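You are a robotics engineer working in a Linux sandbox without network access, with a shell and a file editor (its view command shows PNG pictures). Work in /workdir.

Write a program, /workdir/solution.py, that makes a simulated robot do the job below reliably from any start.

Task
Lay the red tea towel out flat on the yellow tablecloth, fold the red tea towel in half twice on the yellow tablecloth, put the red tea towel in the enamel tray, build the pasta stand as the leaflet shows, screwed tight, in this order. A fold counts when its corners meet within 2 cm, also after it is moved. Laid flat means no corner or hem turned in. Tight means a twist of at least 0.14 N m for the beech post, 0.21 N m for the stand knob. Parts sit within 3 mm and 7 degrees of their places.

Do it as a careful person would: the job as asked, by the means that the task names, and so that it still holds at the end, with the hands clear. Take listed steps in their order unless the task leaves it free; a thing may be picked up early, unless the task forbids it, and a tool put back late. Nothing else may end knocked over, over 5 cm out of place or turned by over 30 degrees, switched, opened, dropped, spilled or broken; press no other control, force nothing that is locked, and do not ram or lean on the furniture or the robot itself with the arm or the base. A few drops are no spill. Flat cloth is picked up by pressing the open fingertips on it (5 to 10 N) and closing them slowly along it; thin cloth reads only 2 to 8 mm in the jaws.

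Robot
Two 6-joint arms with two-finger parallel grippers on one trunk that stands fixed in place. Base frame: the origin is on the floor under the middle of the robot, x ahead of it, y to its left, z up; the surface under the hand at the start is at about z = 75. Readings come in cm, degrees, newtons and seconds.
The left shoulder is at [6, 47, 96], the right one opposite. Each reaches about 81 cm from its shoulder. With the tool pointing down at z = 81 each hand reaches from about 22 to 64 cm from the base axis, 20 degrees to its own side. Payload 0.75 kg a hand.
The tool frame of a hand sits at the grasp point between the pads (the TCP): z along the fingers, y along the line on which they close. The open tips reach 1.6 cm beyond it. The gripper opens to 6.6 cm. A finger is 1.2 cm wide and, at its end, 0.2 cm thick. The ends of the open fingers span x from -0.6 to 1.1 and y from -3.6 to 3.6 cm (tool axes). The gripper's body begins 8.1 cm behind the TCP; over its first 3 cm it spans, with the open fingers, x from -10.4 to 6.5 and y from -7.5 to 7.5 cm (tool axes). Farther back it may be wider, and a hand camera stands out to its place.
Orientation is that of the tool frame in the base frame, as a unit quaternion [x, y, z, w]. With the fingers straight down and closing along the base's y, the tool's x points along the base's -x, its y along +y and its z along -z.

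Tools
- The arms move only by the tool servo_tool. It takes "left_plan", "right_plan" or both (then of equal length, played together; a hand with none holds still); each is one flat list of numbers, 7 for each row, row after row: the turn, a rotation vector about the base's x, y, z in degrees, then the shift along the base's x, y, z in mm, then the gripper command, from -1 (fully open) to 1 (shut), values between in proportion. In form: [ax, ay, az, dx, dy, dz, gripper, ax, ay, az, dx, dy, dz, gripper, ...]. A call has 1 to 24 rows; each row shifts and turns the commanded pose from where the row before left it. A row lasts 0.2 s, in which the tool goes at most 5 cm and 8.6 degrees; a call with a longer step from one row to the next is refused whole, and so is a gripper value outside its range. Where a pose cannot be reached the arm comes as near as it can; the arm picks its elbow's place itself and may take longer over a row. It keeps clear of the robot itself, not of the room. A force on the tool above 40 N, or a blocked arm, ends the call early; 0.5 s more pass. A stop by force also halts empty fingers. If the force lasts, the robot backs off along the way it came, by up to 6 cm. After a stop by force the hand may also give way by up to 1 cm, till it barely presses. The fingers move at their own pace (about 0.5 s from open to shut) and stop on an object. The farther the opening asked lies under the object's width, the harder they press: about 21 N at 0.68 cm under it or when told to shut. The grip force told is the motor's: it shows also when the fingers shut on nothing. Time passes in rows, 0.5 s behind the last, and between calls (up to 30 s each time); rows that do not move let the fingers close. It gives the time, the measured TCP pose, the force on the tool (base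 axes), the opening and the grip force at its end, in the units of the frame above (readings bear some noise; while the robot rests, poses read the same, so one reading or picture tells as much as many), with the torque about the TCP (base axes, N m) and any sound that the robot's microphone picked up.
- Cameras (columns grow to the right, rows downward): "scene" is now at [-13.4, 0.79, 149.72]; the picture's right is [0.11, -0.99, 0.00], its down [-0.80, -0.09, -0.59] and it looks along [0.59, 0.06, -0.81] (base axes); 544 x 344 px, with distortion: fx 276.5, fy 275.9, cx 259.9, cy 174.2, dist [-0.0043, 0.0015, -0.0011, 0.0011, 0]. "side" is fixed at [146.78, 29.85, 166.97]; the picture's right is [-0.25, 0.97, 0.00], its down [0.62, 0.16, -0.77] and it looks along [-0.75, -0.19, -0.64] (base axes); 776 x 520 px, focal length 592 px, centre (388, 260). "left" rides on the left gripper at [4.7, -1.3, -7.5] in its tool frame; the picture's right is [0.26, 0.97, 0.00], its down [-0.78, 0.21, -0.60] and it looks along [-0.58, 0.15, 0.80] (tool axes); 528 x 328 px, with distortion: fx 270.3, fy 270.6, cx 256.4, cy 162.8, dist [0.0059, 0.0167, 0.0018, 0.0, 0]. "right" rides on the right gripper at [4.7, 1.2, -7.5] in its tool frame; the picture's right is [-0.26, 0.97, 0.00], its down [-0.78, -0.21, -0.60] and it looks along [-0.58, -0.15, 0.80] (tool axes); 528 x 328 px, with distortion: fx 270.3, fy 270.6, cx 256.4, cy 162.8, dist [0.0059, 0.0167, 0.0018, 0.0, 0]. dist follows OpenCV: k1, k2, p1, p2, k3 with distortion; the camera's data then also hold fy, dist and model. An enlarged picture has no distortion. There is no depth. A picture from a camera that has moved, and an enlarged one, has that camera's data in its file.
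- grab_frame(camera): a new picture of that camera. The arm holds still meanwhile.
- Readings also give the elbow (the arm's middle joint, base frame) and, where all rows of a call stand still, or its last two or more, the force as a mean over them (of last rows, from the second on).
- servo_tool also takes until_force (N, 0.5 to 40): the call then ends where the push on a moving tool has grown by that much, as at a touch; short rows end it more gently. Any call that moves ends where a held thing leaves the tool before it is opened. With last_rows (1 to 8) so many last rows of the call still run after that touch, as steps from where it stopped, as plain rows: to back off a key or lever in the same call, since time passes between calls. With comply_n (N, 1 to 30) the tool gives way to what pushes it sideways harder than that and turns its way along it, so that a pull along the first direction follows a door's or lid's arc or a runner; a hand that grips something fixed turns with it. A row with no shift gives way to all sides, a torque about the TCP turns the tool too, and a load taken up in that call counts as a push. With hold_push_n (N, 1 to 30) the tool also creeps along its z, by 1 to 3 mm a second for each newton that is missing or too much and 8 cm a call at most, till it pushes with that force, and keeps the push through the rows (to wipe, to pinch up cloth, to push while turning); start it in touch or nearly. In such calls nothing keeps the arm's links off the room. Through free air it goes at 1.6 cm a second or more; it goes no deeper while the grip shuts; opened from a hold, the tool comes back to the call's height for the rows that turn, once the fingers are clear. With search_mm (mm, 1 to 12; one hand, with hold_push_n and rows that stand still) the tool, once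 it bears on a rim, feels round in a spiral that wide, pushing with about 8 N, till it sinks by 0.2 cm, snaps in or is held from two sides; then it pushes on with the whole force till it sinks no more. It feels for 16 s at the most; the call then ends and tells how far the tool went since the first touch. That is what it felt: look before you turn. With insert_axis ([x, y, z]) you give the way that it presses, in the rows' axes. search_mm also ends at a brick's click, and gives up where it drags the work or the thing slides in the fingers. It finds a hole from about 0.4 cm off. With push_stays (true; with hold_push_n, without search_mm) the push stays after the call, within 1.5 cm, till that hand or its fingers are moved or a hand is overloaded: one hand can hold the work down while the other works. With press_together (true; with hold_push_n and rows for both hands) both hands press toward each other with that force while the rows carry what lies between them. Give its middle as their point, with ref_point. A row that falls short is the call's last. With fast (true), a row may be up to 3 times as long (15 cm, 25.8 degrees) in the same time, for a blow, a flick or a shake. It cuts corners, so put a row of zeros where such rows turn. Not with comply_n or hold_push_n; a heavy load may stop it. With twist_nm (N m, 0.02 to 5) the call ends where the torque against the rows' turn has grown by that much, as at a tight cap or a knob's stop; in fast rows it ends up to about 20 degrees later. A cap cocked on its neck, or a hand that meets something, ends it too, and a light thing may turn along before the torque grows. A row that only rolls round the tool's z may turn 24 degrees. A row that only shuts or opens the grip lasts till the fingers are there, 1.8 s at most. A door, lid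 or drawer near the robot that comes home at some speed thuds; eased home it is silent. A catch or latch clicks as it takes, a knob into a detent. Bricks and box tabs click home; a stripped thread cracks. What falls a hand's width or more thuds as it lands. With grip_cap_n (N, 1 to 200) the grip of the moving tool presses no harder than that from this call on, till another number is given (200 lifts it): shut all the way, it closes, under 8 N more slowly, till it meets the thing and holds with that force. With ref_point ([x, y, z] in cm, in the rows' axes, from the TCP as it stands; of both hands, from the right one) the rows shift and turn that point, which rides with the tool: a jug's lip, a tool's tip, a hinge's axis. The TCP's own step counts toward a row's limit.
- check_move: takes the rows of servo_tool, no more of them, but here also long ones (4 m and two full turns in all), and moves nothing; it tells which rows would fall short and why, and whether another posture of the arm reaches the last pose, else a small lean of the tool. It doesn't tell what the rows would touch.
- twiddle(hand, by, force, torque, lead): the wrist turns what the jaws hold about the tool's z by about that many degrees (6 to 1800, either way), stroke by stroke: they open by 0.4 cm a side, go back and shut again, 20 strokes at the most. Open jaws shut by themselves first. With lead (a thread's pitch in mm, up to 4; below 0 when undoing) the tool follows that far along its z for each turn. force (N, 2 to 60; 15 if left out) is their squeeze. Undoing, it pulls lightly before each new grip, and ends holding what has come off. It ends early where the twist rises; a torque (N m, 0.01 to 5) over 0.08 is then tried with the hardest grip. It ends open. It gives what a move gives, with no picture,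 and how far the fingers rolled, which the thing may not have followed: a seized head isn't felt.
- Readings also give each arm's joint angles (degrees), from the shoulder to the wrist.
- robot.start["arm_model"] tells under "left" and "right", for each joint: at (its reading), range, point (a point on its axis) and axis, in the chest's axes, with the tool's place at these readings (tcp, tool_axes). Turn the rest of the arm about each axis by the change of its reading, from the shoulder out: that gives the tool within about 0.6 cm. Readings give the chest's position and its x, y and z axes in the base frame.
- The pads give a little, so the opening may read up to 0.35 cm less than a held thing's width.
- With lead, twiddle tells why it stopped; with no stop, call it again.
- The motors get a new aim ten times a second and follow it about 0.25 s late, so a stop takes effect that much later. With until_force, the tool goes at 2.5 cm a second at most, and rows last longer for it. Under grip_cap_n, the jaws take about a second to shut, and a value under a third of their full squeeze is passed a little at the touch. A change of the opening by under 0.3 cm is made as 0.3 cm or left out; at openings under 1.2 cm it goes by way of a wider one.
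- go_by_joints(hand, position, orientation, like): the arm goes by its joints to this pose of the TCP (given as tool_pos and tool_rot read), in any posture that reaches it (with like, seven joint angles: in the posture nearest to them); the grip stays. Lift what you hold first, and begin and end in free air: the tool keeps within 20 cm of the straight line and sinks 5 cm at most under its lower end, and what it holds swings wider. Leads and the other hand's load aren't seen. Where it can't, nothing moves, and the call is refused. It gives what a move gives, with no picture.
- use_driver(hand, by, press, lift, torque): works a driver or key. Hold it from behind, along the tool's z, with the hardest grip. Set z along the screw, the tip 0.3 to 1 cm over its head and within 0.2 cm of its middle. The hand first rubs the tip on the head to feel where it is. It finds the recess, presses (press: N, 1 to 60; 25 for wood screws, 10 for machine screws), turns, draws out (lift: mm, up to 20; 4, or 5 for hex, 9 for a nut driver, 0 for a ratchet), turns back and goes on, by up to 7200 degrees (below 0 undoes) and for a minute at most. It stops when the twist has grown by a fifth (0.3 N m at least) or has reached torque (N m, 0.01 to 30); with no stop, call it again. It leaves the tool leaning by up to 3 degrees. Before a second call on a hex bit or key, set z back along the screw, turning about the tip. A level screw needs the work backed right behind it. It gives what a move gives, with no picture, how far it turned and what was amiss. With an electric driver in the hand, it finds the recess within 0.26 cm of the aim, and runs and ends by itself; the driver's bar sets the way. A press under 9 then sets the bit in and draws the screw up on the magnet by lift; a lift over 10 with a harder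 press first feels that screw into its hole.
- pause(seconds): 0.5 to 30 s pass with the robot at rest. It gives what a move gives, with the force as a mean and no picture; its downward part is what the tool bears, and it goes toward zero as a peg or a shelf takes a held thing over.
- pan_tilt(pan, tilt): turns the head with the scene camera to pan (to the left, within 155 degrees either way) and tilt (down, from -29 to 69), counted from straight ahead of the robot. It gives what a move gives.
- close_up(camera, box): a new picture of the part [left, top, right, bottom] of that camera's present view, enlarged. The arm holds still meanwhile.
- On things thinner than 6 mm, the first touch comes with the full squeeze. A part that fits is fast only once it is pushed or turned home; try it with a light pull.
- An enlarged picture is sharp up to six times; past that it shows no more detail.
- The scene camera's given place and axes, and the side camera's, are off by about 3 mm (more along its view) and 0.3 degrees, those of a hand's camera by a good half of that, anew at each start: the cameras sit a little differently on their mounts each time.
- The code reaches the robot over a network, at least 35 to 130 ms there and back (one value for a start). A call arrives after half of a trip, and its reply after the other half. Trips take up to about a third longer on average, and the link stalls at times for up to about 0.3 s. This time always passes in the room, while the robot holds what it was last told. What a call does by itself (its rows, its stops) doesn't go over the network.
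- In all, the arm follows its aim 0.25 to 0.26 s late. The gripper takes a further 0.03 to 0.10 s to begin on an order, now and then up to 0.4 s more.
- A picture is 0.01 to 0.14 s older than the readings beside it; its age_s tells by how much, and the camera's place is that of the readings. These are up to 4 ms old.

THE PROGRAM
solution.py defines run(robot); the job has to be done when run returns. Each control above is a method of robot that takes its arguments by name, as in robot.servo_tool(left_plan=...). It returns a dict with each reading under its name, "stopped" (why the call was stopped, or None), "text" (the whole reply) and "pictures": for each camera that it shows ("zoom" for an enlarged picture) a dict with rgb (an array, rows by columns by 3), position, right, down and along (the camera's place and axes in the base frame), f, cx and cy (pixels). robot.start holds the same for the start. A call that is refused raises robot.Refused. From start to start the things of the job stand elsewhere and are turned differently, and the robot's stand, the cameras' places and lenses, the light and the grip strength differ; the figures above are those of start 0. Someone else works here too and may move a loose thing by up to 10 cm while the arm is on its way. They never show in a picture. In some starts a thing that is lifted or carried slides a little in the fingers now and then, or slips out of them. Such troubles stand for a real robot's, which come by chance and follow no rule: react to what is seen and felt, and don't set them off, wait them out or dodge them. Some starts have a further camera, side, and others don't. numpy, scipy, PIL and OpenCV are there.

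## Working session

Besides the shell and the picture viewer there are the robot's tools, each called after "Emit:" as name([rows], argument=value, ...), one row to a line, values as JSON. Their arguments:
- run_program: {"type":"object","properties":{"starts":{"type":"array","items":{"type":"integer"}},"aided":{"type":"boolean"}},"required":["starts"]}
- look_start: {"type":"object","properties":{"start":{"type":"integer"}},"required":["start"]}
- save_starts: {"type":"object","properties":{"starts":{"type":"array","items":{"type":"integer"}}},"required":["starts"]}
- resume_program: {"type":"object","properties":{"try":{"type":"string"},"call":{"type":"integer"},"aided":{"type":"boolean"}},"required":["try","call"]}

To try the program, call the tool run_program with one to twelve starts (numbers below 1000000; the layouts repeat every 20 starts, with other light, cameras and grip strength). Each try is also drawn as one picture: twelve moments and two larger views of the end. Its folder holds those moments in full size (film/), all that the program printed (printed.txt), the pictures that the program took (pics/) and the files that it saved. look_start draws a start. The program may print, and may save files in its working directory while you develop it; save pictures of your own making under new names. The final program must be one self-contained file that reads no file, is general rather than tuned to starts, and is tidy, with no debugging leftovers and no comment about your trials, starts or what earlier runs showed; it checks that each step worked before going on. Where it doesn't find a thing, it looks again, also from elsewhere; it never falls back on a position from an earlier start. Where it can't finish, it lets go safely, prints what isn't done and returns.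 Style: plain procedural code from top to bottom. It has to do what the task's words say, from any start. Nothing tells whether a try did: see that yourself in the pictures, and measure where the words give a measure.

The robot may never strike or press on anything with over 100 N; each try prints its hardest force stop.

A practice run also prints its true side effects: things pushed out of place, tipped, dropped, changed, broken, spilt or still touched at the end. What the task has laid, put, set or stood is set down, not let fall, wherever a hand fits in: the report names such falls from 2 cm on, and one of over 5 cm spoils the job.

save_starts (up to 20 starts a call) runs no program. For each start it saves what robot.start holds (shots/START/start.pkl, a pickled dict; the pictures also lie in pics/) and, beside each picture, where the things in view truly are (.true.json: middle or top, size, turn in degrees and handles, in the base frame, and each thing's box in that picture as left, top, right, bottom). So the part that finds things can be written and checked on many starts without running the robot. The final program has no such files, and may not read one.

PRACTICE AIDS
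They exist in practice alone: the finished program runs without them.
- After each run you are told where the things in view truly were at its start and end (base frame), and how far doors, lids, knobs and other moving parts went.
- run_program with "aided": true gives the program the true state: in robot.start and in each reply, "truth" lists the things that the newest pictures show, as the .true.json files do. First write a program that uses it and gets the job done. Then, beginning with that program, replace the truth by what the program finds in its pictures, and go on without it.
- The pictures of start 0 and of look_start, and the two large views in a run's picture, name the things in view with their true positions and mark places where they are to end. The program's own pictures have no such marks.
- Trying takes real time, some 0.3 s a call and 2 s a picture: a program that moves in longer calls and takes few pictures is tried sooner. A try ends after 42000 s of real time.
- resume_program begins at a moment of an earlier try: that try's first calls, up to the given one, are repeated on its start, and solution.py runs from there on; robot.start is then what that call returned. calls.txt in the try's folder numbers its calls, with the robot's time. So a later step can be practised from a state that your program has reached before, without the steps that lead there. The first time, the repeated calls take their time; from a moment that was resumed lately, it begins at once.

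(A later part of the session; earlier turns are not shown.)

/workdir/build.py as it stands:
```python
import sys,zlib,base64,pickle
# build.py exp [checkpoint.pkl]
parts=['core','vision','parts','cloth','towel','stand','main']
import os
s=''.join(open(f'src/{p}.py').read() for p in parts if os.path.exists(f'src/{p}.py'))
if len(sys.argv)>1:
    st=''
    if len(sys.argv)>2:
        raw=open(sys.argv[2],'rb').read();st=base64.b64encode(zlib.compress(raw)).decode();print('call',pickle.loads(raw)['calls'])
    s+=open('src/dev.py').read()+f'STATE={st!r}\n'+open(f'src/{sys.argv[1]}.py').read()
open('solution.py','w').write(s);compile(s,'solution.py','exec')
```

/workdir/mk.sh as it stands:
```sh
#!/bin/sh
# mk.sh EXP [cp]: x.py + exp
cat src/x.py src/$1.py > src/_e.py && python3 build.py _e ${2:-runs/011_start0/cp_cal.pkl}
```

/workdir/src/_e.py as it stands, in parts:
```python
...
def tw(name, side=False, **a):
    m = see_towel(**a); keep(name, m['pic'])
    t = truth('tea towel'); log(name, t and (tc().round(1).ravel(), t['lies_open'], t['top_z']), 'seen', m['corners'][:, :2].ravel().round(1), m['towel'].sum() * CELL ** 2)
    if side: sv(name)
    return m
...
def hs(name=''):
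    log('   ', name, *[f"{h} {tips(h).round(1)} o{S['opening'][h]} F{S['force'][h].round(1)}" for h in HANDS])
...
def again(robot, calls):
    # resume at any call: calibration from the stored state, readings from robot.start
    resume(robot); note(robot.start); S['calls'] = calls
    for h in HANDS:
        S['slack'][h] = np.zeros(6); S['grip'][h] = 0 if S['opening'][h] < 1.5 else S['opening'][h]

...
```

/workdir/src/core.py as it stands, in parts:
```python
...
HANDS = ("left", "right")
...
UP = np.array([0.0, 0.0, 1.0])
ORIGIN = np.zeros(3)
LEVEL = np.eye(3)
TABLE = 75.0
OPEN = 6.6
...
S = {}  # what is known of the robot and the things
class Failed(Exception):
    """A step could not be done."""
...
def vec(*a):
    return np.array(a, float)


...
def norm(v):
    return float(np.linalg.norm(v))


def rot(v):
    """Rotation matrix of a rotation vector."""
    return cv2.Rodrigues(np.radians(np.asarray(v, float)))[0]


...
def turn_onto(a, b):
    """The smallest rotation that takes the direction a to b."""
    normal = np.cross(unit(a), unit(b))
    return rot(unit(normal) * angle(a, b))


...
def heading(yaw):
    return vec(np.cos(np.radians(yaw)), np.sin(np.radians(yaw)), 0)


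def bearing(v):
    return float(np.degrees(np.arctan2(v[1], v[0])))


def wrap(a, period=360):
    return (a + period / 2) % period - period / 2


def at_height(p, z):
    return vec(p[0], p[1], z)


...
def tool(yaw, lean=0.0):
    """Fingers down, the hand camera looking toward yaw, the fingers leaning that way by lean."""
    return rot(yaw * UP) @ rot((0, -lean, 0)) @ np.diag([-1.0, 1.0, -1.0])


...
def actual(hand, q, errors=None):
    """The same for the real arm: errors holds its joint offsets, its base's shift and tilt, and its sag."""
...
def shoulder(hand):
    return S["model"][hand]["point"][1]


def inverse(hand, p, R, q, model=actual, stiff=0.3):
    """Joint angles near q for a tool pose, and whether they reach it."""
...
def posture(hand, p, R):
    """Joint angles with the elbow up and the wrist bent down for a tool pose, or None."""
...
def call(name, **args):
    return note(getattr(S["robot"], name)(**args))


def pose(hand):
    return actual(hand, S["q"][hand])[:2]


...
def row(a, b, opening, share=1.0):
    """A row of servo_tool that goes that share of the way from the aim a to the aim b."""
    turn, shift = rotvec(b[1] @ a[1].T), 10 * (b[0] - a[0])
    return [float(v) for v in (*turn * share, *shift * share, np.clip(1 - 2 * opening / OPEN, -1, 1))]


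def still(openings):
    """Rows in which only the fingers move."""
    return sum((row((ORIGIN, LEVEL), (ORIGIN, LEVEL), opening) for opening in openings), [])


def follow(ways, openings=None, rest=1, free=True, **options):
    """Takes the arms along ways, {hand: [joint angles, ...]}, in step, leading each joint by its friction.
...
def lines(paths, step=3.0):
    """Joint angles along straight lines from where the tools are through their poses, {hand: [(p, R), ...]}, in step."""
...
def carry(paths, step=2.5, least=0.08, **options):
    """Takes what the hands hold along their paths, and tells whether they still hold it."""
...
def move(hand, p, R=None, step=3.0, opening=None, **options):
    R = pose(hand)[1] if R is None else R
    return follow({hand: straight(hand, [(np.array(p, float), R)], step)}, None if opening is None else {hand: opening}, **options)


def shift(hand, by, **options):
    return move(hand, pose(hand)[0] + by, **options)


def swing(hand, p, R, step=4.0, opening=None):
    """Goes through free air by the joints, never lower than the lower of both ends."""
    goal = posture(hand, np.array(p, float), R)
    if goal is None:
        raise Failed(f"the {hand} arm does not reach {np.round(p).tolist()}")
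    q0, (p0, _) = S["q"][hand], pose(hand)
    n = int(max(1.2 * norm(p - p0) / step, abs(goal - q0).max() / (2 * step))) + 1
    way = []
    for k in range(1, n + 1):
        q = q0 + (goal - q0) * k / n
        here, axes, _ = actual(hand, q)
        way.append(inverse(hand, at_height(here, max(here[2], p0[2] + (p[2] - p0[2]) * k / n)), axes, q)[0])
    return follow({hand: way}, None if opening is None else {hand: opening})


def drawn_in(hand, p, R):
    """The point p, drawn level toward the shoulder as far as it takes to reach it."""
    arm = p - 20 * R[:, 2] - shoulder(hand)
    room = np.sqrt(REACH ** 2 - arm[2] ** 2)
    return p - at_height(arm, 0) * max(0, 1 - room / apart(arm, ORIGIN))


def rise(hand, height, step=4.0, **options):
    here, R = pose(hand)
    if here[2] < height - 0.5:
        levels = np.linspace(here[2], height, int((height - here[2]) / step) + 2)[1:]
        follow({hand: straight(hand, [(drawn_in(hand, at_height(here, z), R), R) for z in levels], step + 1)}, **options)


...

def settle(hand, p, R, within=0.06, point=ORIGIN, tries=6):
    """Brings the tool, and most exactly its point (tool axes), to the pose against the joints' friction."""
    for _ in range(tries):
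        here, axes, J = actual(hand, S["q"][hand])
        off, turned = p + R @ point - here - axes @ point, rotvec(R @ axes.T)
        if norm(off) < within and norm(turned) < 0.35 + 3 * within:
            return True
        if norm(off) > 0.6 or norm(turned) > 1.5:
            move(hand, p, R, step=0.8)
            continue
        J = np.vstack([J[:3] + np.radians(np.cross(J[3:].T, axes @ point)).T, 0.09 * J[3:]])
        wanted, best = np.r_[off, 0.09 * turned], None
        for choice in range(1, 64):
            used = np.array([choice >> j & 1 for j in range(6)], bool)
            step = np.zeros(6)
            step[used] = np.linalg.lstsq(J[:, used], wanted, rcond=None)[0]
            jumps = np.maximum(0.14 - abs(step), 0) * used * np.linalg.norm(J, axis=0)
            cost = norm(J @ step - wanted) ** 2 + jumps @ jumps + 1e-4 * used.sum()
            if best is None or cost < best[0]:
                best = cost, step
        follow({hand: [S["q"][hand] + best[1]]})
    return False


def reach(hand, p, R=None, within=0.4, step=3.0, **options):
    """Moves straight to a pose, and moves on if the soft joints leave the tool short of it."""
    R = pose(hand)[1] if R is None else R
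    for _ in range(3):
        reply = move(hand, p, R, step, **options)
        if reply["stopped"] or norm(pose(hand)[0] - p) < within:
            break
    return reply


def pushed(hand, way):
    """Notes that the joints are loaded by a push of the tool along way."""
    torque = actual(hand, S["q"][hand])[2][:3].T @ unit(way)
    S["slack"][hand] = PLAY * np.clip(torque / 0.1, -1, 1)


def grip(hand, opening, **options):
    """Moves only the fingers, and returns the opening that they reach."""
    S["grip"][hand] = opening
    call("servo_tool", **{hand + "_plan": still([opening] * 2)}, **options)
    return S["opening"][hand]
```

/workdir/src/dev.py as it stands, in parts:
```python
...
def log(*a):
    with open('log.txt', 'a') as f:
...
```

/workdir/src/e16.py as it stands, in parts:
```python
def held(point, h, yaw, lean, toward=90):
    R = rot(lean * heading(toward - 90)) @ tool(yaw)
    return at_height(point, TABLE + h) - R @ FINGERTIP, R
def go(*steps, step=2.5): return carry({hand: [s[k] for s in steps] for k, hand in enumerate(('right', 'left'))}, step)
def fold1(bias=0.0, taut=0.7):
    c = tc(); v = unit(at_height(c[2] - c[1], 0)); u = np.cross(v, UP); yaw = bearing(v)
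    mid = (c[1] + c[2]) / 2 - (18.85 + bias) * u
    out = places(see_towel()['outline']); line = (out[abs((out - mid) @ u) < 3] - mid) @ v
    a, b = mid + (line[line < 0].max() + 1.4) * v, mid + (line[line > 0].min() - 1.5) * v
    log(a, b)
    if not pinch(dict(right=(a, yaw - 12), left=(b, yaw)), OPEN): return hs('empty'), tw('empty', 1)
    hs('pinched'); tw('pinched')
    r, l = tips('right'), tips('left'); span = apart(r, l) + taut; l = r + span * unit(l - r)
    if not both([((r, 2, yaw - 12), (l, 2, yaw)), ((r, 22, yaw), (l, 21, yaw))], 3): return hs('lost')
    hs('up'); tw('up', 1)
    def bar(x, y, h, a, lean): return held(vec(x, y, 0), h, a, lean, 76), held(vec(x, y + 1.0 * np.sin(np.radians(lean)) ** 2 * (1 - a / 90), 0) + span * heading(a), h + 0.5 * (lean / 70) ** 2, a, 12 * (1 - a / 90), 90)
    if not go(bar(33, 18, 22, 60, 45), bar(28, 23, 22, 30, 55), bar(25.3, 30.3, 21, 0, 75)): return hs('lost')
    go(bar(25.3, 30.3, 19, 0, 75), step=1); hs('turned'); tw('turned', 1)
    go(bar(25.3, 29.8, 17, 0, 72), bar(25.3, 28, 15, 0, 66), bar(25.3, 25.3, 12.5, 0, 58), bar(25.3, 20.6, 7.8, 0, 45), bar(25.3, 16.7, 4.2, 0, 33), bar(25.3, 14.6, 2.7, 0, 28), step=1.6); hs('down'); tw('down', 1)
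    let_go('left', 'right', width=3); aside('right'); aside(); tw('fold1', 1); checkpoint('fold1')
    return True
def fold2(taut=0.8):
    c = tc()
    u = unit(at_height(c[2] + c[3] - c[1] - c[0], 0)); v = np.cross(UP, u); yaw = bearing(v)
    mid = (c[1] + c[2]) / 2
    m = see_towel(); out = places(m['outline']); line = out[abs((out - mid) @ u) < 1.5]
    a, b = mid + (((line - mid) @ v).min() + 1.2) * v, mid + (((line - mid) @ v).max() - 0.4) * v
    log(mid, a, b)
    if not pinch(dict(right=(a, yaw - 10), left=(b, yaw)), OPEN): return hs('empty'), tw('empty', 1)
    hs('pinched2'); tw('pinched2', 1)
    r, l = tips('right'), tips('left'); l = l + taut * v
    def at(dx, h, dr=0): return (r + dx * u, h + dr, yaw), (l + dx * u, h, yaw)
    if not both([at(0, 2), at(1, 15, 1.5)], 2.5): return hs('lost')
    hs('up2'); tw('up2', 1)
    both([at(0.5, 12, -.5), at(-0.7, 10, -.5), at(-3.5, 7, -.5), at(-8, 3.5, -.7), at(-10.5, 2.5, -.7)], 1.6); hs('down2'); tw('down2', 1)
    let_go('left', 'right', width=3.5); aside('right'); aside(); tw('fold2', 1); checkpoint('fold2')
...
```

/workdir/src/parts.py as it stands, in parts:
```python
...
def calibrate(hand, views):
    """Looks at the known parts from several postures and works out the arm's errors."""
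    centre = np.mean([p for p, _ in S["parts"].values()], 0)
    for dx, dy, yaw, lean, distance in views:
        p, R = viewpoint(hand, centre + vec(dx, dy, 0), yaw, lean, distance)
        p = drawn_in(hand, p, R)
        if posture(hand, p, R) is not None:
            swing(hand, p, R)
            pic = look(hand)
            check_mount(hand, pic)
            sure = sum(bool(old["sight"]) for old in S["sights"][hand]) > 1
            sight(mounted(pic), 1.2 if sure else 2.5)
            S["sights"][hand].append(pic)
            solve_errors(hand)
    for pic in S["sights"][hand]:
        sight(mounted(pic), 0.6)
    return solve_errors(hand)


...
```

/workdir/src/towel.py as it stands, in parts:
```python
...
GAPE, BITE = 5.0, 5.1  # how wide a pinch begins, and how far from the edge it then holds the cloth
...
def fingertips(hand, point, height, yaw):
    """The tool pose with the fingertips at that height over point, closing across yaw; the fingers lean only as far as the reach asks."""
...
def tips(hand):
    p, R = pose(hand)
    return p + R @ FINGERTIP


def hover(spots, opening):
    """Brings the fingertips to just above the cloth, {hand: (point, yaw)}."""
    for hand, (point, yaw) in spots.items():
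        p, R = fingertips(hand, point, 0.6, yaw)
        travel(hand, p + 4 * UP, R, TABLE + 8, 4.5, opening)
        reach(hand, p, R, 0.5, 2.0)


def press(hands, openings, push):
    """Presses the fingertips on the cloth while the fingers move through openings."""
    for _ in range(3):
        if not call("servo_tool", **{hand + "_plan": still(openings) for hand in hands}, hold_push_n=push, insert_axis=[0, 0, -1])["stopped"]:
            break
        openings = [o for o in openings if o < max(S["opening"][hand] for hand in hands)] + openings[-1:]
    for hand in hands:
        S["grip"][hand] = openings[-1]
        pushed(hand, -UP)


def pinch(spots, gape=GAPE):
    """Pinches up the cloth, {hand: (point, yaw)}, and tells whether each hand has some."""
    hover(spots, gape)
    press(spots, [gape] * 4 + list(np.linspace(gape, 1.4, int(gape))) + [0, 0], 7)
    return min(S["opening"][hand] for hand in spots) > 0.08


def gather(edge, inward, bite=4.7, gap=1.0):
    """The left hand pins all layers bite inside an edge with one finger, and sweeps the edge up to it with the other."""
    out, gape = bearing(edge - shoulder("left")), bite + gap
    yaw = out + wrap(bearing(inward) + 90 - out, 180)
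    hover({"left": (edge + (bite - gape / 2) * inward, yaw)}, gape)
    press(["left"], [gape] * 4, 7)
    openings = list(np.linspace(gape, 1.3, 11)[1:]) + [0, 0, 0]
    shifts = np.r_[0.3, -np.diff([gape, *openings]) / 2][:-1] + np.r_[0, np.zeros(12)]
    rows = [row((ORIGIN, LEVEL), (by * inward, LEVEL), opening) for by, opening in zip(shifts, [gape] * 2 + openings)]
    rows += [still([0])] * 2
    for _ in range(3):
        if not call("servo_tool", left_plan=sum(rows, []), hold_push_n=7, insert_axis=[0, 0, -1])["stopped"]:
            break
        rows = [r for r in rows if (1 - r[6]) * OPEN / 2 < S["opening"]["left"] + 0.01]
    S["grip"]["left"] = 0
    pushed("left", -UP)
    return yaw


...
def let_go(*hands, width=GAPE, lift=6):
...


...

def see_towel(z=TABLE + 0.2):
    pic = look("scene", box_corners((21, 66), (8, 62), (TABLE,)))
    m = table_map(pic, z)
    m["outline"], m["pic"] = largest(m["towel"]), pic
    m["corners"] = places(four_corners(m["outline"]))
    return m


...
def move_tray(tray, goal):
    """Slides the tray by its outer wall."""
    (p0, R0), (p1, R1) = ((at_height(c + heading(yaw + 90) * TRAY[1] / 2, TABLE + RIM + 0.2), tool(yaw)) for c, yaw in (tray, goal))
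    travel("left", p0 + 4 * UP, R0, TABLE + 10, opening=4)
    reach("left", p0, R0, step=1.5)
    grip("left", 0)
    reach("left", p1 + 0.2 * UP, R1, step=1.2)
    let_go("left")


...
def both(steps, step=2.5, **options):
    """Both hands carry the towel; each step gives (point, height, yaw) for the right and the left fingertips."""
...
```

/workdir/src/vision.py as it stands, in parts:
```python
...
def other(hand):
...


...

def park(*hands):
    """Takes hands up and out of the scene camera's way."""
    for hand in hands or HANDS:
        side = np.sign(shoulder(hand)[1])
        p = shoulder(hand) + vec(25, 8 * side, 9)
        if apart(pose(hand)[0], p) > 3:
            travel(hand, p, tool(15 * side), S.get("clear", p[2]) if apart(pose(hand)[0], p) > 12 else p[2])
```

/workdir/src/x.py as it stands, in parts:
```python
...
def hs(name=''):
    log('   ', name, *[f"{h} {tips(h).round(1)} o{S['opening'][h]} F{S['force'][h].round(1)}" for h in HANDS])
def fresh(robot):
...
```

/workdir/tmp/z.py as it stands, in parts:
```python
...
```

View /workdir/tmp/m.png

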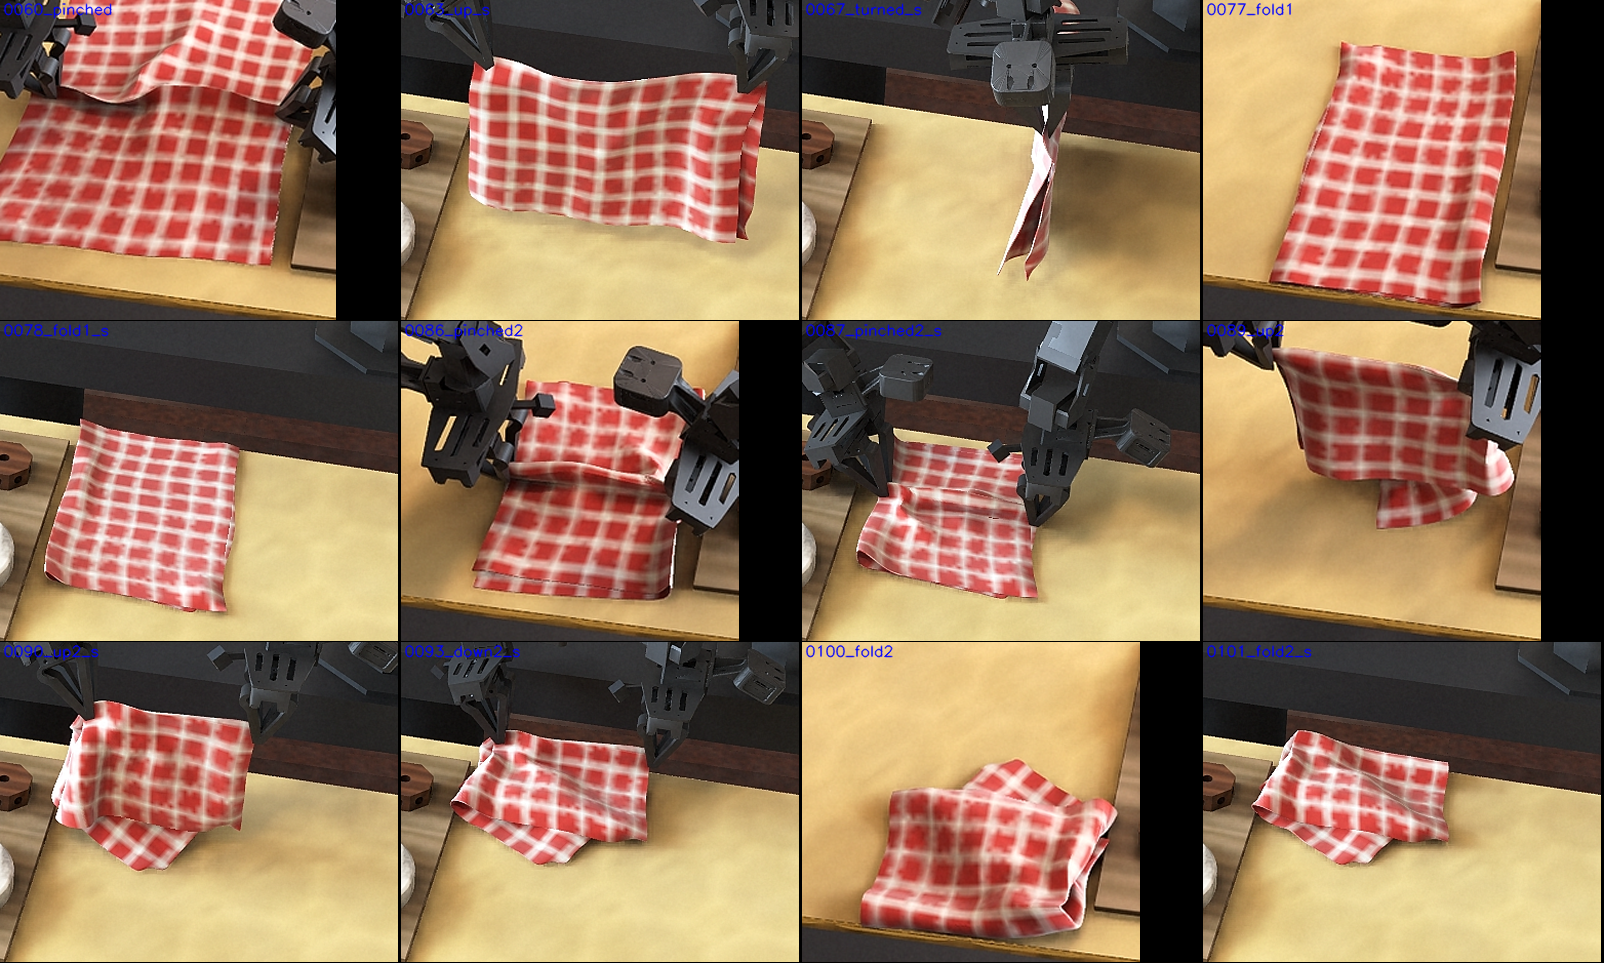

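```bash
cd /workdir
python3 - <<'E'
s=open('src/e16.py').read()
s=s.replace("def go(*steps, step=2.5): return carry({hand: [s[k] for s in steps] for k, hand in enumerate(('right', 'left'))}, step)","def go(*steps, step=2.5, **o): return carry({hand: [s[k] for s in steps] for k, hand in enumerate(('right', 'left'))}, step, **o)")
a=s.index("    def bar(");b=s.index("    let_go('left', 'right', width=3)")
s=s[:a]+'''    def bar(x, y, h, a, lean): return held(vec(x, y, 0), h, a, lean, 76), held(vec(x, y, 0) + span * heading(a), h + 0.5 * (lean / 70) ** 2, a, 12 * (1 - a / 90), 90)
    if not go(bar(33, 18, 22, 60, 45), bar(28, 23, 22, 35, 55), bar(25.5, 30.3, 21, 10, 75)): return hs('lost')
    go(bar(25.5, 30.3, 20, 10, 75), step=1); hs('turned'); tw('turned', 1)
    go(bar(25.5, 25, 16, 9, 62), bar(25.5, 20, 10, 6, 48), bar(25.5, 16.5, 5.5, 2, 35), bar(25.5, 15, 3.2, 0, 28), step=14, fast=True); hs('down'); tw('down', 1)
'''+s[b:]
a=s.index("    a, b = mid + (((line - mid) @ v).min()");b=s.index("    hs('pinched2')")
s=s[:a]+'''    a, b = mid + (((line - mid) @ v).min() + 0.5) * v, mid + (((line - mid) @ v).max() - 2.8) * v
    log(mid, a, b)
    if not pinch(dict(right=(a, yaw - 10)), OPEN): return hs('empty')
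    hs('pinchedr'); tw('pinchedr', 1)
    if not pinch(dict(left=(b, yaw)), 5): return hs('empty')
'''+s[b:]
s=s.replace("at(1, 15, 1.5)","at(4, 15, 1.5)").replace("both([at(0.5, 12, -.5), at(-0.7, 10, -.5), at(-3.5, 7, -.5), at(-8, 3.5, -.7), at(-10.5, 2.5, -.7)], 1.6)","both([at(4, 13), at(1, 10.5, -.5), at(-3.5, 7, -.5), at(-7.5, 4.2, -.7), at(-10, 3, -.7)], 2.5)")
open('src/e16.py','w').write(s)
E
./mk.sh e16 runs/019_start0/cp_laid.pkl
```

```text
call 39
```

Emit:
resume_program(try="022_start0", call=51, aided=true)

```text
start 0: the program ran to its end; ended at 122 s after 10 calls; force stops 0; side effects: towel tray was pushed out of place; pasta towel is still touched; picture: runs/029_start0/film.png
truly, at the start (base frame, cm): red tea towel middle [46.5, 27.4, 76.0], its own corners [[29.7, 34.5, 75.1], [28.4, 21.3, 75.1], [63.8, 21.8, 75.1], [61.5, 36.3, 75.1]], 51% lying open; yellow tablecloth top [58.6, 16.1, 75.0], turned -90.0 degrees; towel tray top [39.6, 48.6, 75.4], turned -75.0 degrees; marble foot middle [50.1, 3.1, 77.6], turned -90.0 degrees; walnut hub middle [34.6, 5.1, 77.0], turned -90.0 degrees; brass washer middle [49.1, -12.9, 76.9], turned -90.0 degrees; drying rod middle [36.1, -2.4, 77.1], turned -90.0 degrees; drying rod middle [36.1, -6.2, 77.1], turned -90.0 degrees; drying rod middle [36.1, -10.0, 77.1], turned -90.0 degrees; drying rod middle [36.1, -13.8, 77.1], turned -90.0 degrees; drying rod middle [36.1, -17.6, 77.1], turned -90.0 degrees; drying rod middle [36.1, -21.4, 77.1], turned -90.0 degrees; drying rod middle [36.1, -25.2, 77.1], turned -90.0 degrees; drying rod middle [36.1, -29.0, 77.1], turned -90.0 degrees; beech post middle [55.6, -17.8, 77.7], turned 0.0 degrees; stand knob middle [49.1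, -20.9, 77.4], turned -90.0 degrees
truly, at the end (base frame, cm): red tea towel middle [42.3, 26.5, 75.2], its own corners [[22.4, 38.5, 75.8], [27.4, 11.5, 75.1], [59.6, 13.0, 75.1], [58.5, 41.0, 75.1]], 92% lying open; yellow tablecloth top [58.6, 16.1, 75.0], turned -90.0 degrees; towel tray top [40.0, 62.4, 75.4], turned -90.0 degrees; marble foot middle [50.1, 3.1, 77.6], turned -90.0 degrees; walnut hub middle [34.6, 5.1, 77.0], turned -90.0 degrees; brass washer middle [49.1, -12.9, 76.9], turned -90.0 degrees; drying rod middle [36.1, -2.4, 77.1], turned -90.0 degrees; drying rod middle [36.1, -6.2, 77.1], turned -90.0 degrees; drying rod middle [36.1, -10.0, 77.1], turned -90.0 degrees; drying rod middle [36.1, -13.8, 77.1], turned -90.0 degrees; drying rod middle [36.1, -17.6, 77.1], turned -90.0 degrees; drying rod middle [36.1, -21.4, 77.1], turned -90.0 degrees; drying rod middle [36.1, -25.2, 77.1], turned -90.0 degrees; drying rod middle [36.1, -29.0, 77.1], turned -90.0 degrees; beech post middle [55.6, -17.7, 77.7], turned 0.0 degrees; stand knob middle [49.1, -20.9, 77.4], turned -90.0 degrees
```

```bash
cd /workdir && cat runs/029_start0/log.txt | cut -c1-230 && python3 tmp/z.py 4 400 '*turned_s,*fold1*,*pinchedr*,*pinched2*,*up2*,*down2_s,*fold2*,*empty*' 22,53,11,35
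```

```text
[100#52 1] flat (array([24.2, 13.8, 75.1, 61.9, 12.8, 75.1, 61.4, 40.8, 75.1, 24.6, 41.4, 75.9]), 1.0, 76.5) seen [61.  40.8 25.2 40.8 24.6 14.  61.6 13. ] 1010.04
[100#53 1] [43.01 14.85 75.1 ] [42.59 38.45 75.1 ]
[120#59 77]     pinched left [42.6 38.4 75.1] o0.5 F[1.2 0.5 9.3] right [43.4 15.5 75.7] o0.25 F[-3.2 -4.2  9.2]
[120#60 78] pinched (array([27.7, 11.8, 75.1, 59.9, 13.2, 75.1, 58.9, 41.2, 75.1, 22.8, 39. , 75.8]), 0.92, 76.9) seen [28.  12.  59.4 18.  58.6 41.2 23.2 39. ] 876.24
[122#61 87]   stopped: servo_tool stopped in row 4 (left hand): the held thing left the tool; the commanded pose is now the measured one
[122#61 87]     lost left [42.4 38.9 76.6] o0.0 F[0.8 0.4 0.1] right [43.3 15.3 75.7] o0.25 F[-0.3  0.8  2.1]
```

View /workdir/tmp/m.png

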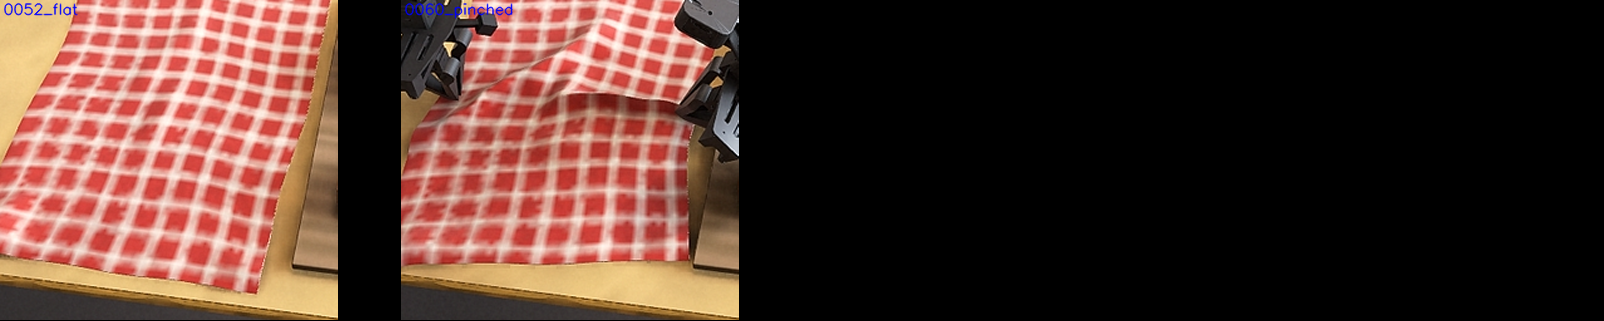

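```bash
cd /workdir && cat > src/e17.py <<'E'

def tilt(hand): return float(np.degrees(np.arcsin(pose(hand)[1][2, 1])))
def tl(name, hands):
    log('  ', name, *[f"{h} tips {tips(h).round(2)} y-axis {pose(h)[1][:2, 1].round(1)} tilt {tilt(h):.2f} F {S['force'][h].round(1)} M {S['reply'][h + '_moment']} o {S['opening'][h]}" for h in hands])
def pinch(spots, gape=GAPE, level=True, push=7):
    hover(spots, gape); tl('hover', spots)
    follow(lines({h: [(pose(h)[0] + (TABLE - 0.3 - tips(h)[2]) * UP, pose(h)[1])] for h in spots}, 0.6)); tl('down', spots)
    for k in range(4):
        plans = {}
        for h in spots:
            y = pose(h)[1][:, 1]
            plans[h + '_plan'] = row((ORIGIN, LEVEL), (ORIGIN, turn_onto(y, at_height(y, 0)) if k and level else LEVEL), gape) + still([gape] * 2)
        call('servo_tool', **plans, hold_push_n=push, insert_axis=[0, 0, -1], push_stays=True); tl('press', spots)
        if not level or max(abs(tilt(h)) for h in spots) < 0.25: break
    press(spots, list(np.linspace(gape, 1.4, int(gape))) + [0, 0], push); tl('shut', spots)
    return min(S["opening"][hand] for hand in spots) > 0.08
def run(robot):
    again(robot, 51); tw('flat')
    for x, level in ((53, True), (33, True), (43, True)):
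        pinch(dict(left=(vec(x, 37.5, 75), 90)), OPEN, level); tw('p')
        shift('left', 2 * UP); tl('up', ['left'])
        let_go('left', width=OPEN, lift=3)
E
./mk.sh e17 runs/019_start0/cp_laid.pkl
```

```text
call 39
```

Emit:
resume_program(try="022_start0", call=51, aided=true)

```text
start 0: the program ran to its end; ended at 162 s after 35 calls; force stops 0; side effects: towel tray was pushed out of place; picture: runs/030_start0/film.png
truly, at the start (base frame, cm): red tea towel middle [46.5, 27.4, 76.0], its own corners [[29.7, 34.5, 75.1], [28.4, 21.3, 75.1], [63.8, 21.8, 75.1], [61.5, 36.3, 75.1]], 51% lying open; yellow tablecloth top [58.6, 16.1, 75.0], turned -90.0 degrees; towel tray top [39.6, 48.6, 75.4], turned -75.0 degrees; marble foot middle [50.1, 3.1, 77.6], turned -90.0 degrees; walnut hub middle [34.6, 5.1, 77.0], turned -90.0 degrees; brass washer middle [49.1, -12.9, 76.9], turned -90.0 degrees; drying rod middle [36.1, -2.4, 77.1], turned -90.0 degrees; drying rod middle [36.1, -6.2, 77.1], turned -90.0 degrees; drying rod middle [36.1, -10.0, 77.1], turned -90.0 degrees; drying rod middle [36.1, -13.8, 77.1], turned -90.0 degrees; drying rod middle [36.1, -17.6, 77.1], turned -90.0 degrees; drying rod middle [36.1, -21.4, 77.1], turned -90.0 degrees; drying rod middle [36.1, -25.2, 77.1], turned -90.0 degrees; drying rod middle [36.1, -29.0, 77.1], turned -90.0 degrees; beech post middle [55.6, -17.8, 77.7], turned 0.0 degrees; stand knob middle [49.1, -20.9, 77.4], turned -90.0 degrees
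truly, at the end (base frame, cm): red tea towel middle [41.7, 28.5, 75.3], its own corners [[29.5, 44.2, 75.4], [23.0, 17.0, 75.1], [60.3, 15.9, 75.1], [55.6, 43.3, 75.1]], 89% lying open; yellow tablecloth top [58.6, 16.1, 75.0], turned -90.0 degrees; towel tray top [40.0, 62.4, 75.4], turned -90.0 degrees; marble foot middle [50.1, 3.1, 77.6], turned -90.0 degrees; walnut hub middle [34.6, 5.1, 77.0], turned -90.0 degrees; brass washer middle [49.1, -12.9, 76.9], turned -90.0 degrees; drying rod middle [36.1, -2.4, 77.1], turned -90.0 degrees; drying rod middle [36.1, -6.2, 77.1], turned -90.0 degrees; drying rod middle [36.1, -10.0, 77.1], turned -90.0 degrees; drying rod middle [36.1, -13.8, 77.1], turned -90.0 degrees; drying rod middle [36.1, -17.6, 77.1], turned -90.0 degrees; drying rod middle [36.1, -21.4, 77.1], turned -90.0 degrees; drying rod middle [36.1, -25.2, 77.1], turned -90.0 degrees; drying rod middle [36.1, -29.0, 77.1], turned -90.0 degrees; beech post middle [55.6, -17.8, 77.7], turned 0.0 degrees; stand knob middle [49.1, -20.9, 77.4], turned -90.0 degrees
```

```bash
cd /workdir && cat runs/030_start0/log.txt | cut -c1-170
```

```text
[100#52 1] flat (array([24.2, 13.8, 75.1, 61.9, 12.8, 75.1, 61.4, 40.8, 75.1, 24.6, 41.4, 75.9]), 1.0, 76.5) seen [61.  40.8 25.2 40.8 24.6 14.  61.6 13. ] 1010.04
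[106#54 8]    hover left tips [52.89 37.58 75.23] y-axis [-1. -0.] tilt 0.65 F [ 0.5  0.9 14. ] M [0.09, -0.16, 0.05] o 6.44
[107#55 13]    down left tips [53.04 37.55 75.18] y-axis [-1. -0.] tilt 0.18 F [-9.1  2.9 23.8] M [0.05, -0.38, 0.0] o 6.41
[108#56 17]    press left tips [52.9  37.57 75.25] y-axis [-1. -0.] tilt 0.54 F [-3.6  1.  18.2] M [-0.02, -0.7, 0.03] o 6.59
[109#57 22]    press left tips [52.8  37.58 75.26] y-axis [-1. -0.] tilt 0.83 F [ 2.6 -0.4 10.2] M [-0.05, -0.64, -0.02] o 6.59
[110#58 27]    press left tips [52.82 37.58 75.23] y-axis [-1. -0.] tilt 0.42 F [ 8.  -1.2  9.4] M [0.02, -0.24, -0.01] o 6.59
[112#59 32]    press left tips [52.82 37.59 75.2 ] y-axis [-1. -0.] tilt -0.20 F [ 7.9 -1.1 10. ] M [0.05, -0.02, 0.0] o 6.59
[119#60 65]    shut left tips [52.68 37.52 75.19] y-axis [-1.  0.] tilt -0.25 F [ 7.2 -1.2  9.9] M [0.02, 0.19, -0.07] o 0.68
[119#61 67] p (array([24.6, 15.2, 75.1, 62.3, 13.2, 75.1, 59.4, 41. , 75.1, 27. , 42.8, 76. ]), 0.96, 77.0) seen [62.  13.2 59.2 38.2 27.6 42.6 25.  15.4] 949.48
[120#62 72]    up left tips [52.4  37.66 76.77] y-axis [-1.  0.] tilt 0.82 F [-1.2 -0.7 -3.5] M [-0.07, -0.12, 0.06] o 0.25
[128#68 86]    hover left tips [32.77 37.71 75.4 ] y-axis [-1.  0.] tilt -0.04 F [ 1.  -0.7  3.5] M [0.02, 0.16, -0.04] o 6.59
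[130#69 90]    down left tips [32.77 37.64 75.05] y-axis [-1.  0.] tilt -0.31 F [ 0.2  2.6 18.1] M [0.06, 0.46, -0.12] o 6.55
[131#70 95]    press left tips [32.71 37.65 75.05] y-axis [-1.  0.] tilt -0.13 F [ 2.5  1.4 12.3] M [-0.05, -0.09, -0.07] o 6.52
[139#71 127]    shut left tips [32.63 37.61 75.04] y-axis [-1.  0.] tilt 0.01 F [ 0.8 -0.8 10.4] M [0.02, 0.16, -0.02] o 0.58
[139#72 128] p (array([23.5, 17.4, 75.1, 61.1, 13.8, 75.1, 60.4, 41.6, 75.1, 31. , 43. , 76.5]), 0.91, 78.0) seen [60.  41.6 31.  41.  23.8 17.4 60.8 14. ] 889.08
[140#73 135]    up left tips [32.86 37.68 77.11] y-axis [-1.  0.] tilt -0.43 F [-1.7 -0.2 -4.7] M [-0.05, -0.16, 0.03] o 0.22
[148#79 147]    hover left tips [42.79 37.48 75.18] y-axis [-1.  0.] tilt 0.45 F [ 1.1 -0.5  2.8] M [0.04, 0.1, 0.0] o 6.55
[149#80 151]    down left tips [42.91 37.47 75.04] y-axis [-1. -0.] tilt -0.22 F [-3.1  1.5 28.3] M [0.05, -0.09, 0.06] o 6.48
[150#81 155]    press left tips [42.79 37.48 75.12] y-axis [-1. -0.] tilt 0.06 F [ 0.9 -0.3 13.1] M [-0.07, -0.49, -0.01] o 6.59
[158#82 180]    shut left tips [42.83 37.44 75.09] y-axis [-1.  0.] tilt -0.02 F [ 1.8 -0.1  9.2] M [-0.09, -0.25, -0.01] o 0.76
[158#83 181] p (array([23.4, 17.2, 75.1, 60.9, 15.6, 75.1, 56.8, 43.2, 75.1, 29.8, 44.6, 75.5]), 0.9, 77.4) seen [56.6 40.8 30.  44.4 23.8 17.2 60.6 15.6] 852.2
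[159#84 185]    up left tips [42.58 37.5  76.95] y-axis [-1.  0.] tilt 0.55 F [-0.1  0.5 -3. ] M [-0.03, -0.14, 0.05] o 0.22
```

```bash
cd /workdir
python3 - <<'E'
s=open('src/core.py').read()
a=s.index('def swing(');b=s.index('def drawn_in(')
s=s[:a]+s[b:]
a=s.index('def rise(');b=s.index('def settle(')
s=s[:a]+'''def column(hand, q, height, step):
    """Joint angles that take the tool straight up from where it is at q to height."""
    p, R, _ = actual(hand, q)
    way = [q]
    for z in np.linspace(p[2], height, int(max(height - p[2], 0) / step + 0.9) + 1)[1:]:
        way.append(inverse(hand, drawn_in(hand, at_height(p, z), R), R, way[-1])[0])
    return way


def route(hand, p, R, height, step):
    """Joint angles that take the tool up to height, across by the joints, and down to the pose."""
    goal = posture(hand, np.array(p, float), R)
    if goal is None:
        raise Failed(f"the {hand} arm does not reach {np.round(p).tolist()}")
    way, down = column(hand, S["q"][hand], height, step), column(hand, goal, height, step)[::-1]
    q0, a, b = way[-1], actual(hand, way[-1])[0], actual(hand, down[0])[0]
    n = int(max(1.2 * norm(b - a) / step, abs(down[0] - q0).max() / (2 * step))) + 1
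    for k in range(1, n + 1):
        q = q0 + (down[0] - q0) * k / n
        here, axes, _ = actual(hand, q)
        way.append(inverse(hand, at_height(here, max(here[2], a[2] + (b[2] - a[2]) * k / n)), axes, q)[0])
    return way[1:] + down[1:]


def together(ways, openings=None, **options):
    """Follows ways of unequal length."""
    n = max(map(len, ways.values()))
    return follow({hand: way + way[-1:] * (n - len(way)) for hand, way in ways.items()}, openings, **options)


def travel(goals, height=0.0, step=4.5, opening=None, **options):
    """Takes the tools through free air, at height or above, to their poses, {hand: (p, R)}."""
    openings = None if opening is None else dict.fromkeys(goals, opening)
    return together({hand: route(hand, p, R, height, step) for hand, (p, R) in goals.items()}, openings, **options)


def rise(hands, height, step=4.0, **options):
    return together({hand: column(hand, S["q"][hand], height, step) for hand in hands}, **options)


'''+s[b:]
a=s.index('def reach(');b=s.index('def pushed(')
s=s[:a]+'''def reach(goals, within=0.4, step=3.0, **options):
    """Moves straight to the poses, {hand: (p, R)}, and moves on if the soft joints leave a tool short of its pose."""
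    for _ in range(3):
        reply = follow(lines({hand: [goal] for hand, goal in goals.items()}, step), **options)
        goals = {hand: goal for hand, goal in goals.items() if norm(pose(hand)[0] - goal[0]) > within}
        if reply["stopped"] or not goals:
            break
    return reply


'''+s[b:]
open('src/core.py','w').write(s)
s=open('src/vision.py').read()
a=s.index('def park(')
s=s[:a]+'''def park(*hands, height=TABLE + 20):
    """Takes hands up and out of the scene camera's way."""
    sides = {hand: np.sign(shoulder(hand)[1]) for hand in hands or HANDS}
    travel({hand: (shoulder(hand) + vec(25, 8 * side, 9), tool(15 * side)) for hand, side in sides.items()}, height)
'''
open('src/vision.py','w').write(s)
s=open('src/parts.py').read()
s=s.replace("swing(hand, p, R)","travel({hand: (p, R)}, step=4.0)");open('src/parts.py','w').write(s)
s=open('src/towel.py').read()
a=s.index('def hover(');b=s.index('def gather(')
s=s[:a]+'''def hover(spots, opening):
    """Brings the fingertips to just above the cloth, {hand: (point, yaw)}."""
    goals = {hand: fingertips(hand, point, 0.7, yaw) for hand, (point, yaw) in spots.items()}
    goals = {hand: (p - 0.7 * at_height(R[:, 2], 0), R) for hand, (p, R) in goals.items()}
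    travel({hand: (p + 4 * UP, R) for hand, (p, R) in goals.items()}, TABLE + 8, opening=opening)
    reach(goals, 0.5, 2.0)


def press(hands, push):
    """Presses the open fingertips on the cloth, and turns the hands till both fingers bear."""
    for k in range(5):
        plans = {}
        for hand in hands:
            y = pose(hand)[1][:, 1]
            plans[hand + "_plan"] = row((ORIGIN, LEVEL), (ORIGIN, turn_onto(y, at_height(y, 0))), S["grip"][hand]) + still([S["grip"][hand]] * (2 if k else 4))
        call("servo_tool", **plans, hold_push_n=push, insert_axis=[0, 0, -1], push_stays=True)
        hs('press')
        if all(abs(pose(hand)[1][2, 1]) < 0.005 and S["force"][hand][2] > 0.7 * push for hand in hands):
            break
    for hand in hands:
        pushed(hand, -UP)


def close_along(hands, push, drift=ORIGIN):
    """Shuts the pressed fingers slowly; the hands go along by drift for each cm that they shut."""
    for _ in range(3):
        start = max(S["opening"][hand] for hand in hands)
        openings = [start, *np.arange(start - 0.45, 1.2, -0.45), 0]
        rows = [row((ORIGIN, LEVEL), ((a - b) * drift + 0.03 * (-1) ** k * heading(90), LEVEL), b) for k, (a, b) in enumerate(zip(openings, openings[1:]))]
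        if not call("servo_tool", **{hand + "_plan": sum(rows, []) + still([0]) for hand in hands}, hold_push_n=push, insert_axis=[0, 0, -1])["stopped"]:
            break
    for hand in hands:
        S["grip"][hand] = 0
        pushed(hand, -UP)
    return min(S["opening"][hand] for hand in hands) > 0.08


def pinch(spots, gape=GAPE, push=9):
    """Pinches up the cloth, {hand: (point, yaw)}, and tells whether each hand has some."""
    hover(spots, gape)
    press(spots, push)
    return close_along(spots, push)


'''+s[b:]
a=s.index('def gather(');b=s.index('def see_towel(')
s=s[:a]+'''def gather(edge, inward, bite=4.9, gap=1.0):
    """The left hand pins all layers bite inside an edge with one finger, and sweeps the edge up to it with the other."""
    out, gape = bearing(edge - shoulder("left")), bite + gap
    yaw = out + wrap(bearing(inward) + 90 - out, 180)
    hover({"left": (edge + (bite - gape / 2) * inward, yaw)}, gape)
    press(["left"], 8)
    close_along(["left"], 8, inward / 2)
    return yaw


def slide(p, to, yaw, turn=0.0):
    """The left hand presses its open fingertips on the cloth at p and slides it along."""
    hover({"left": (p, yaw)}, 6)
    press(["left"], 4)
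    here, R = pose("left")
    move("left", here + at_height(to - p, 0), rot(turn * UP) @ R, 0.9, hold_push_n=4, insert_axis=[0, 0, -1])
    pushed("left", -UP)
    rise(["left"], TABLE + 8, rest=0)


def let_go(*hands, width=GAPE):
    S["grip"].update({hand: width for hand in hands})
    call("servo_tool", **{hand + "_plan": still([width]) for hand in hands})


def aside(*hands):
    """Takes hands just out of the scene camera's view of the towel."""
    spots = dict(left=(vec(25, 13, -3), tool(25)), right=(vec(20, 35, -3), tool(70)))
    travel({hand: (shoulder(hand) + spots[hand][0], spots[hand][1]) for hand in hands}, TABLE + 9, 4.7)


'''+s[b:]
s=s.replace('''    travel("left", p0 + 4 * UP, R0, TABLE + 10, opening=4)
    reach("left", p0, R0, step=1.5)
    grip("left", 0)
    reach("left", p1 + 0.2 * UP, R1, step=1.2)''','''    travel({"left": (p0 + 4 * UP, R0)}, TABLE + 10, opening=4)
    reach({"left": (p0, R0)}, step=1.5)
    grip("left", 0)
    reach({"left": (p1 + 0.2 * UP, R1)}, step=1.2)''')
open('src/towel.py','w').write(s)
s=open('src/e16.py').read()
s=s.replace("aside('right'); aside()","aside(*HANDS)").replace("(line[line < 0].max() + 1.4)","(line[line < 0].max() + 1.3)").replace("(line[line > 0].min() - 1.5)","(line[line > 0].min() - 1.3)").replace("@ v).min() + 0.5) * v","@ v).min() + 0.9) * v")
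open('src/e16.py','w').write(s)
s=open('src/x.py').read()
s=s.replace("o{S['opening'][h]} F","t{np.degrees(pose(h)[1][2, 1]):.2f} o{S['opening'][h]} F");open('src/x.py','w').write(s)
E
./mk.sh e16 runs/019_start0/cp_laid.pkl
```

```text
call 39
```

Emit:
resume_program(try="022_start0", call=51, aided=true)

```text
start 0: the program ran to its end; ended at 177 s after 49 calls; force stops 0; side effects: towel tray was pushed out of place; picture: runs/031_start0/film.png
truly, at the start (base frame, cm): red tea towel middle [46.5, 27.4, 76.0], its own corners [[29.7, 34.5, 75.1], [28.4, 21.3, 75.1], [63.8, 21.8, 75.1], [61.5, 36.3, 75.1]], 51% lying open; yellow tablecloth top [58.6, 16.1, 75.0], turned -90.0 degrees; towel tray top [39.6, 48.6, 75.4], turned -75.0 degrees; marble foot middle [50.1, 3.1, 77.6], turned -90.0 degrees; walnut hub middle [34.6, 5.1, 77.0], turned -90.0 degrees; brass washer middle [49.1, -12.9, 76.9], turned -90.0 degrees; drying rod middle [36.1, -2.4, 77.1], turned -90.0 degrees; drying rod middle [36.1, -6.2, 77.1], turned -90.0 degrees; drying rod middle [36.1, -10.0, 77.1], turned -90.0 degrees; drying rod middle [36.1, -13.8, 77.1], turned -90.0 degrees; drying rod middle [36.1, -17.6, 77.1], turned -90.0 degrees; drying rod middle [36.1, -21.4, 77.1], turned -90.0 degrees; drying rod middle [36.1, -25.2, 77.1], turned -90.0 degrees; drying rod middle [36.1, -29.0, 77.1], turned -90.0 degrees; beech post middle [55.6, -17.8, 77.7], turned 0.0 degrees; stand knob middle [49.1, -20.9, 77.4], turned -90.0 degrees
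truly, at the end (base frame, cm): red tea towel middle [34.0, 20.9, 76.4], its own corners [[39.8, 33.4, 75.6], [34.6, 29.5, 75.1], [27.9, 17.7, 75.2], [47.5, 26.5, 75.1]], 36% lying open; yellow tablecloth top [58.6, 16.1, 75.0], turned -90.0 degrees; towel tray top [40.0, 62.4, 75.4], turned -90.0 degrees; marble foot middle [50.1, 3.1, 77.6], turned -90.0 degrees; walnut hub middle [34.6, 5.1, 77.0], turned -90.0 degrees; brass washer middle [49.1, -12.9, 76.9], turned -90.0 degrees; drying rod middle [36.1, -2.4, 77.1], turned -90.0 degrees; drying rod middle [36.1, -6.2, 77.1], turned -90.0 degrees; drying rod middle [36.1, -10.0, 77.1], turned -90.0 degrees; drying rod middle [36.1, -13.8, 77.1], turned -90.0 degrees; drying rod middle [36.1, -17.6, 77.1], turned -90.0 degrees; drying rod middle [36.1, -21.4, 77.1], turned -90.0 degrees; drying rod middle [36.1, -25.2, 77.1], turned -90.0 degrees; drying rod middle [36.1, -29.0, 77.1], turned -90.0 degrees; beech post middle [55.6, -17.7, 77.7], turned 0.0 degrees; stand knob middle [49.1, -20.9, 77.4], turned -90.0 degrees
```

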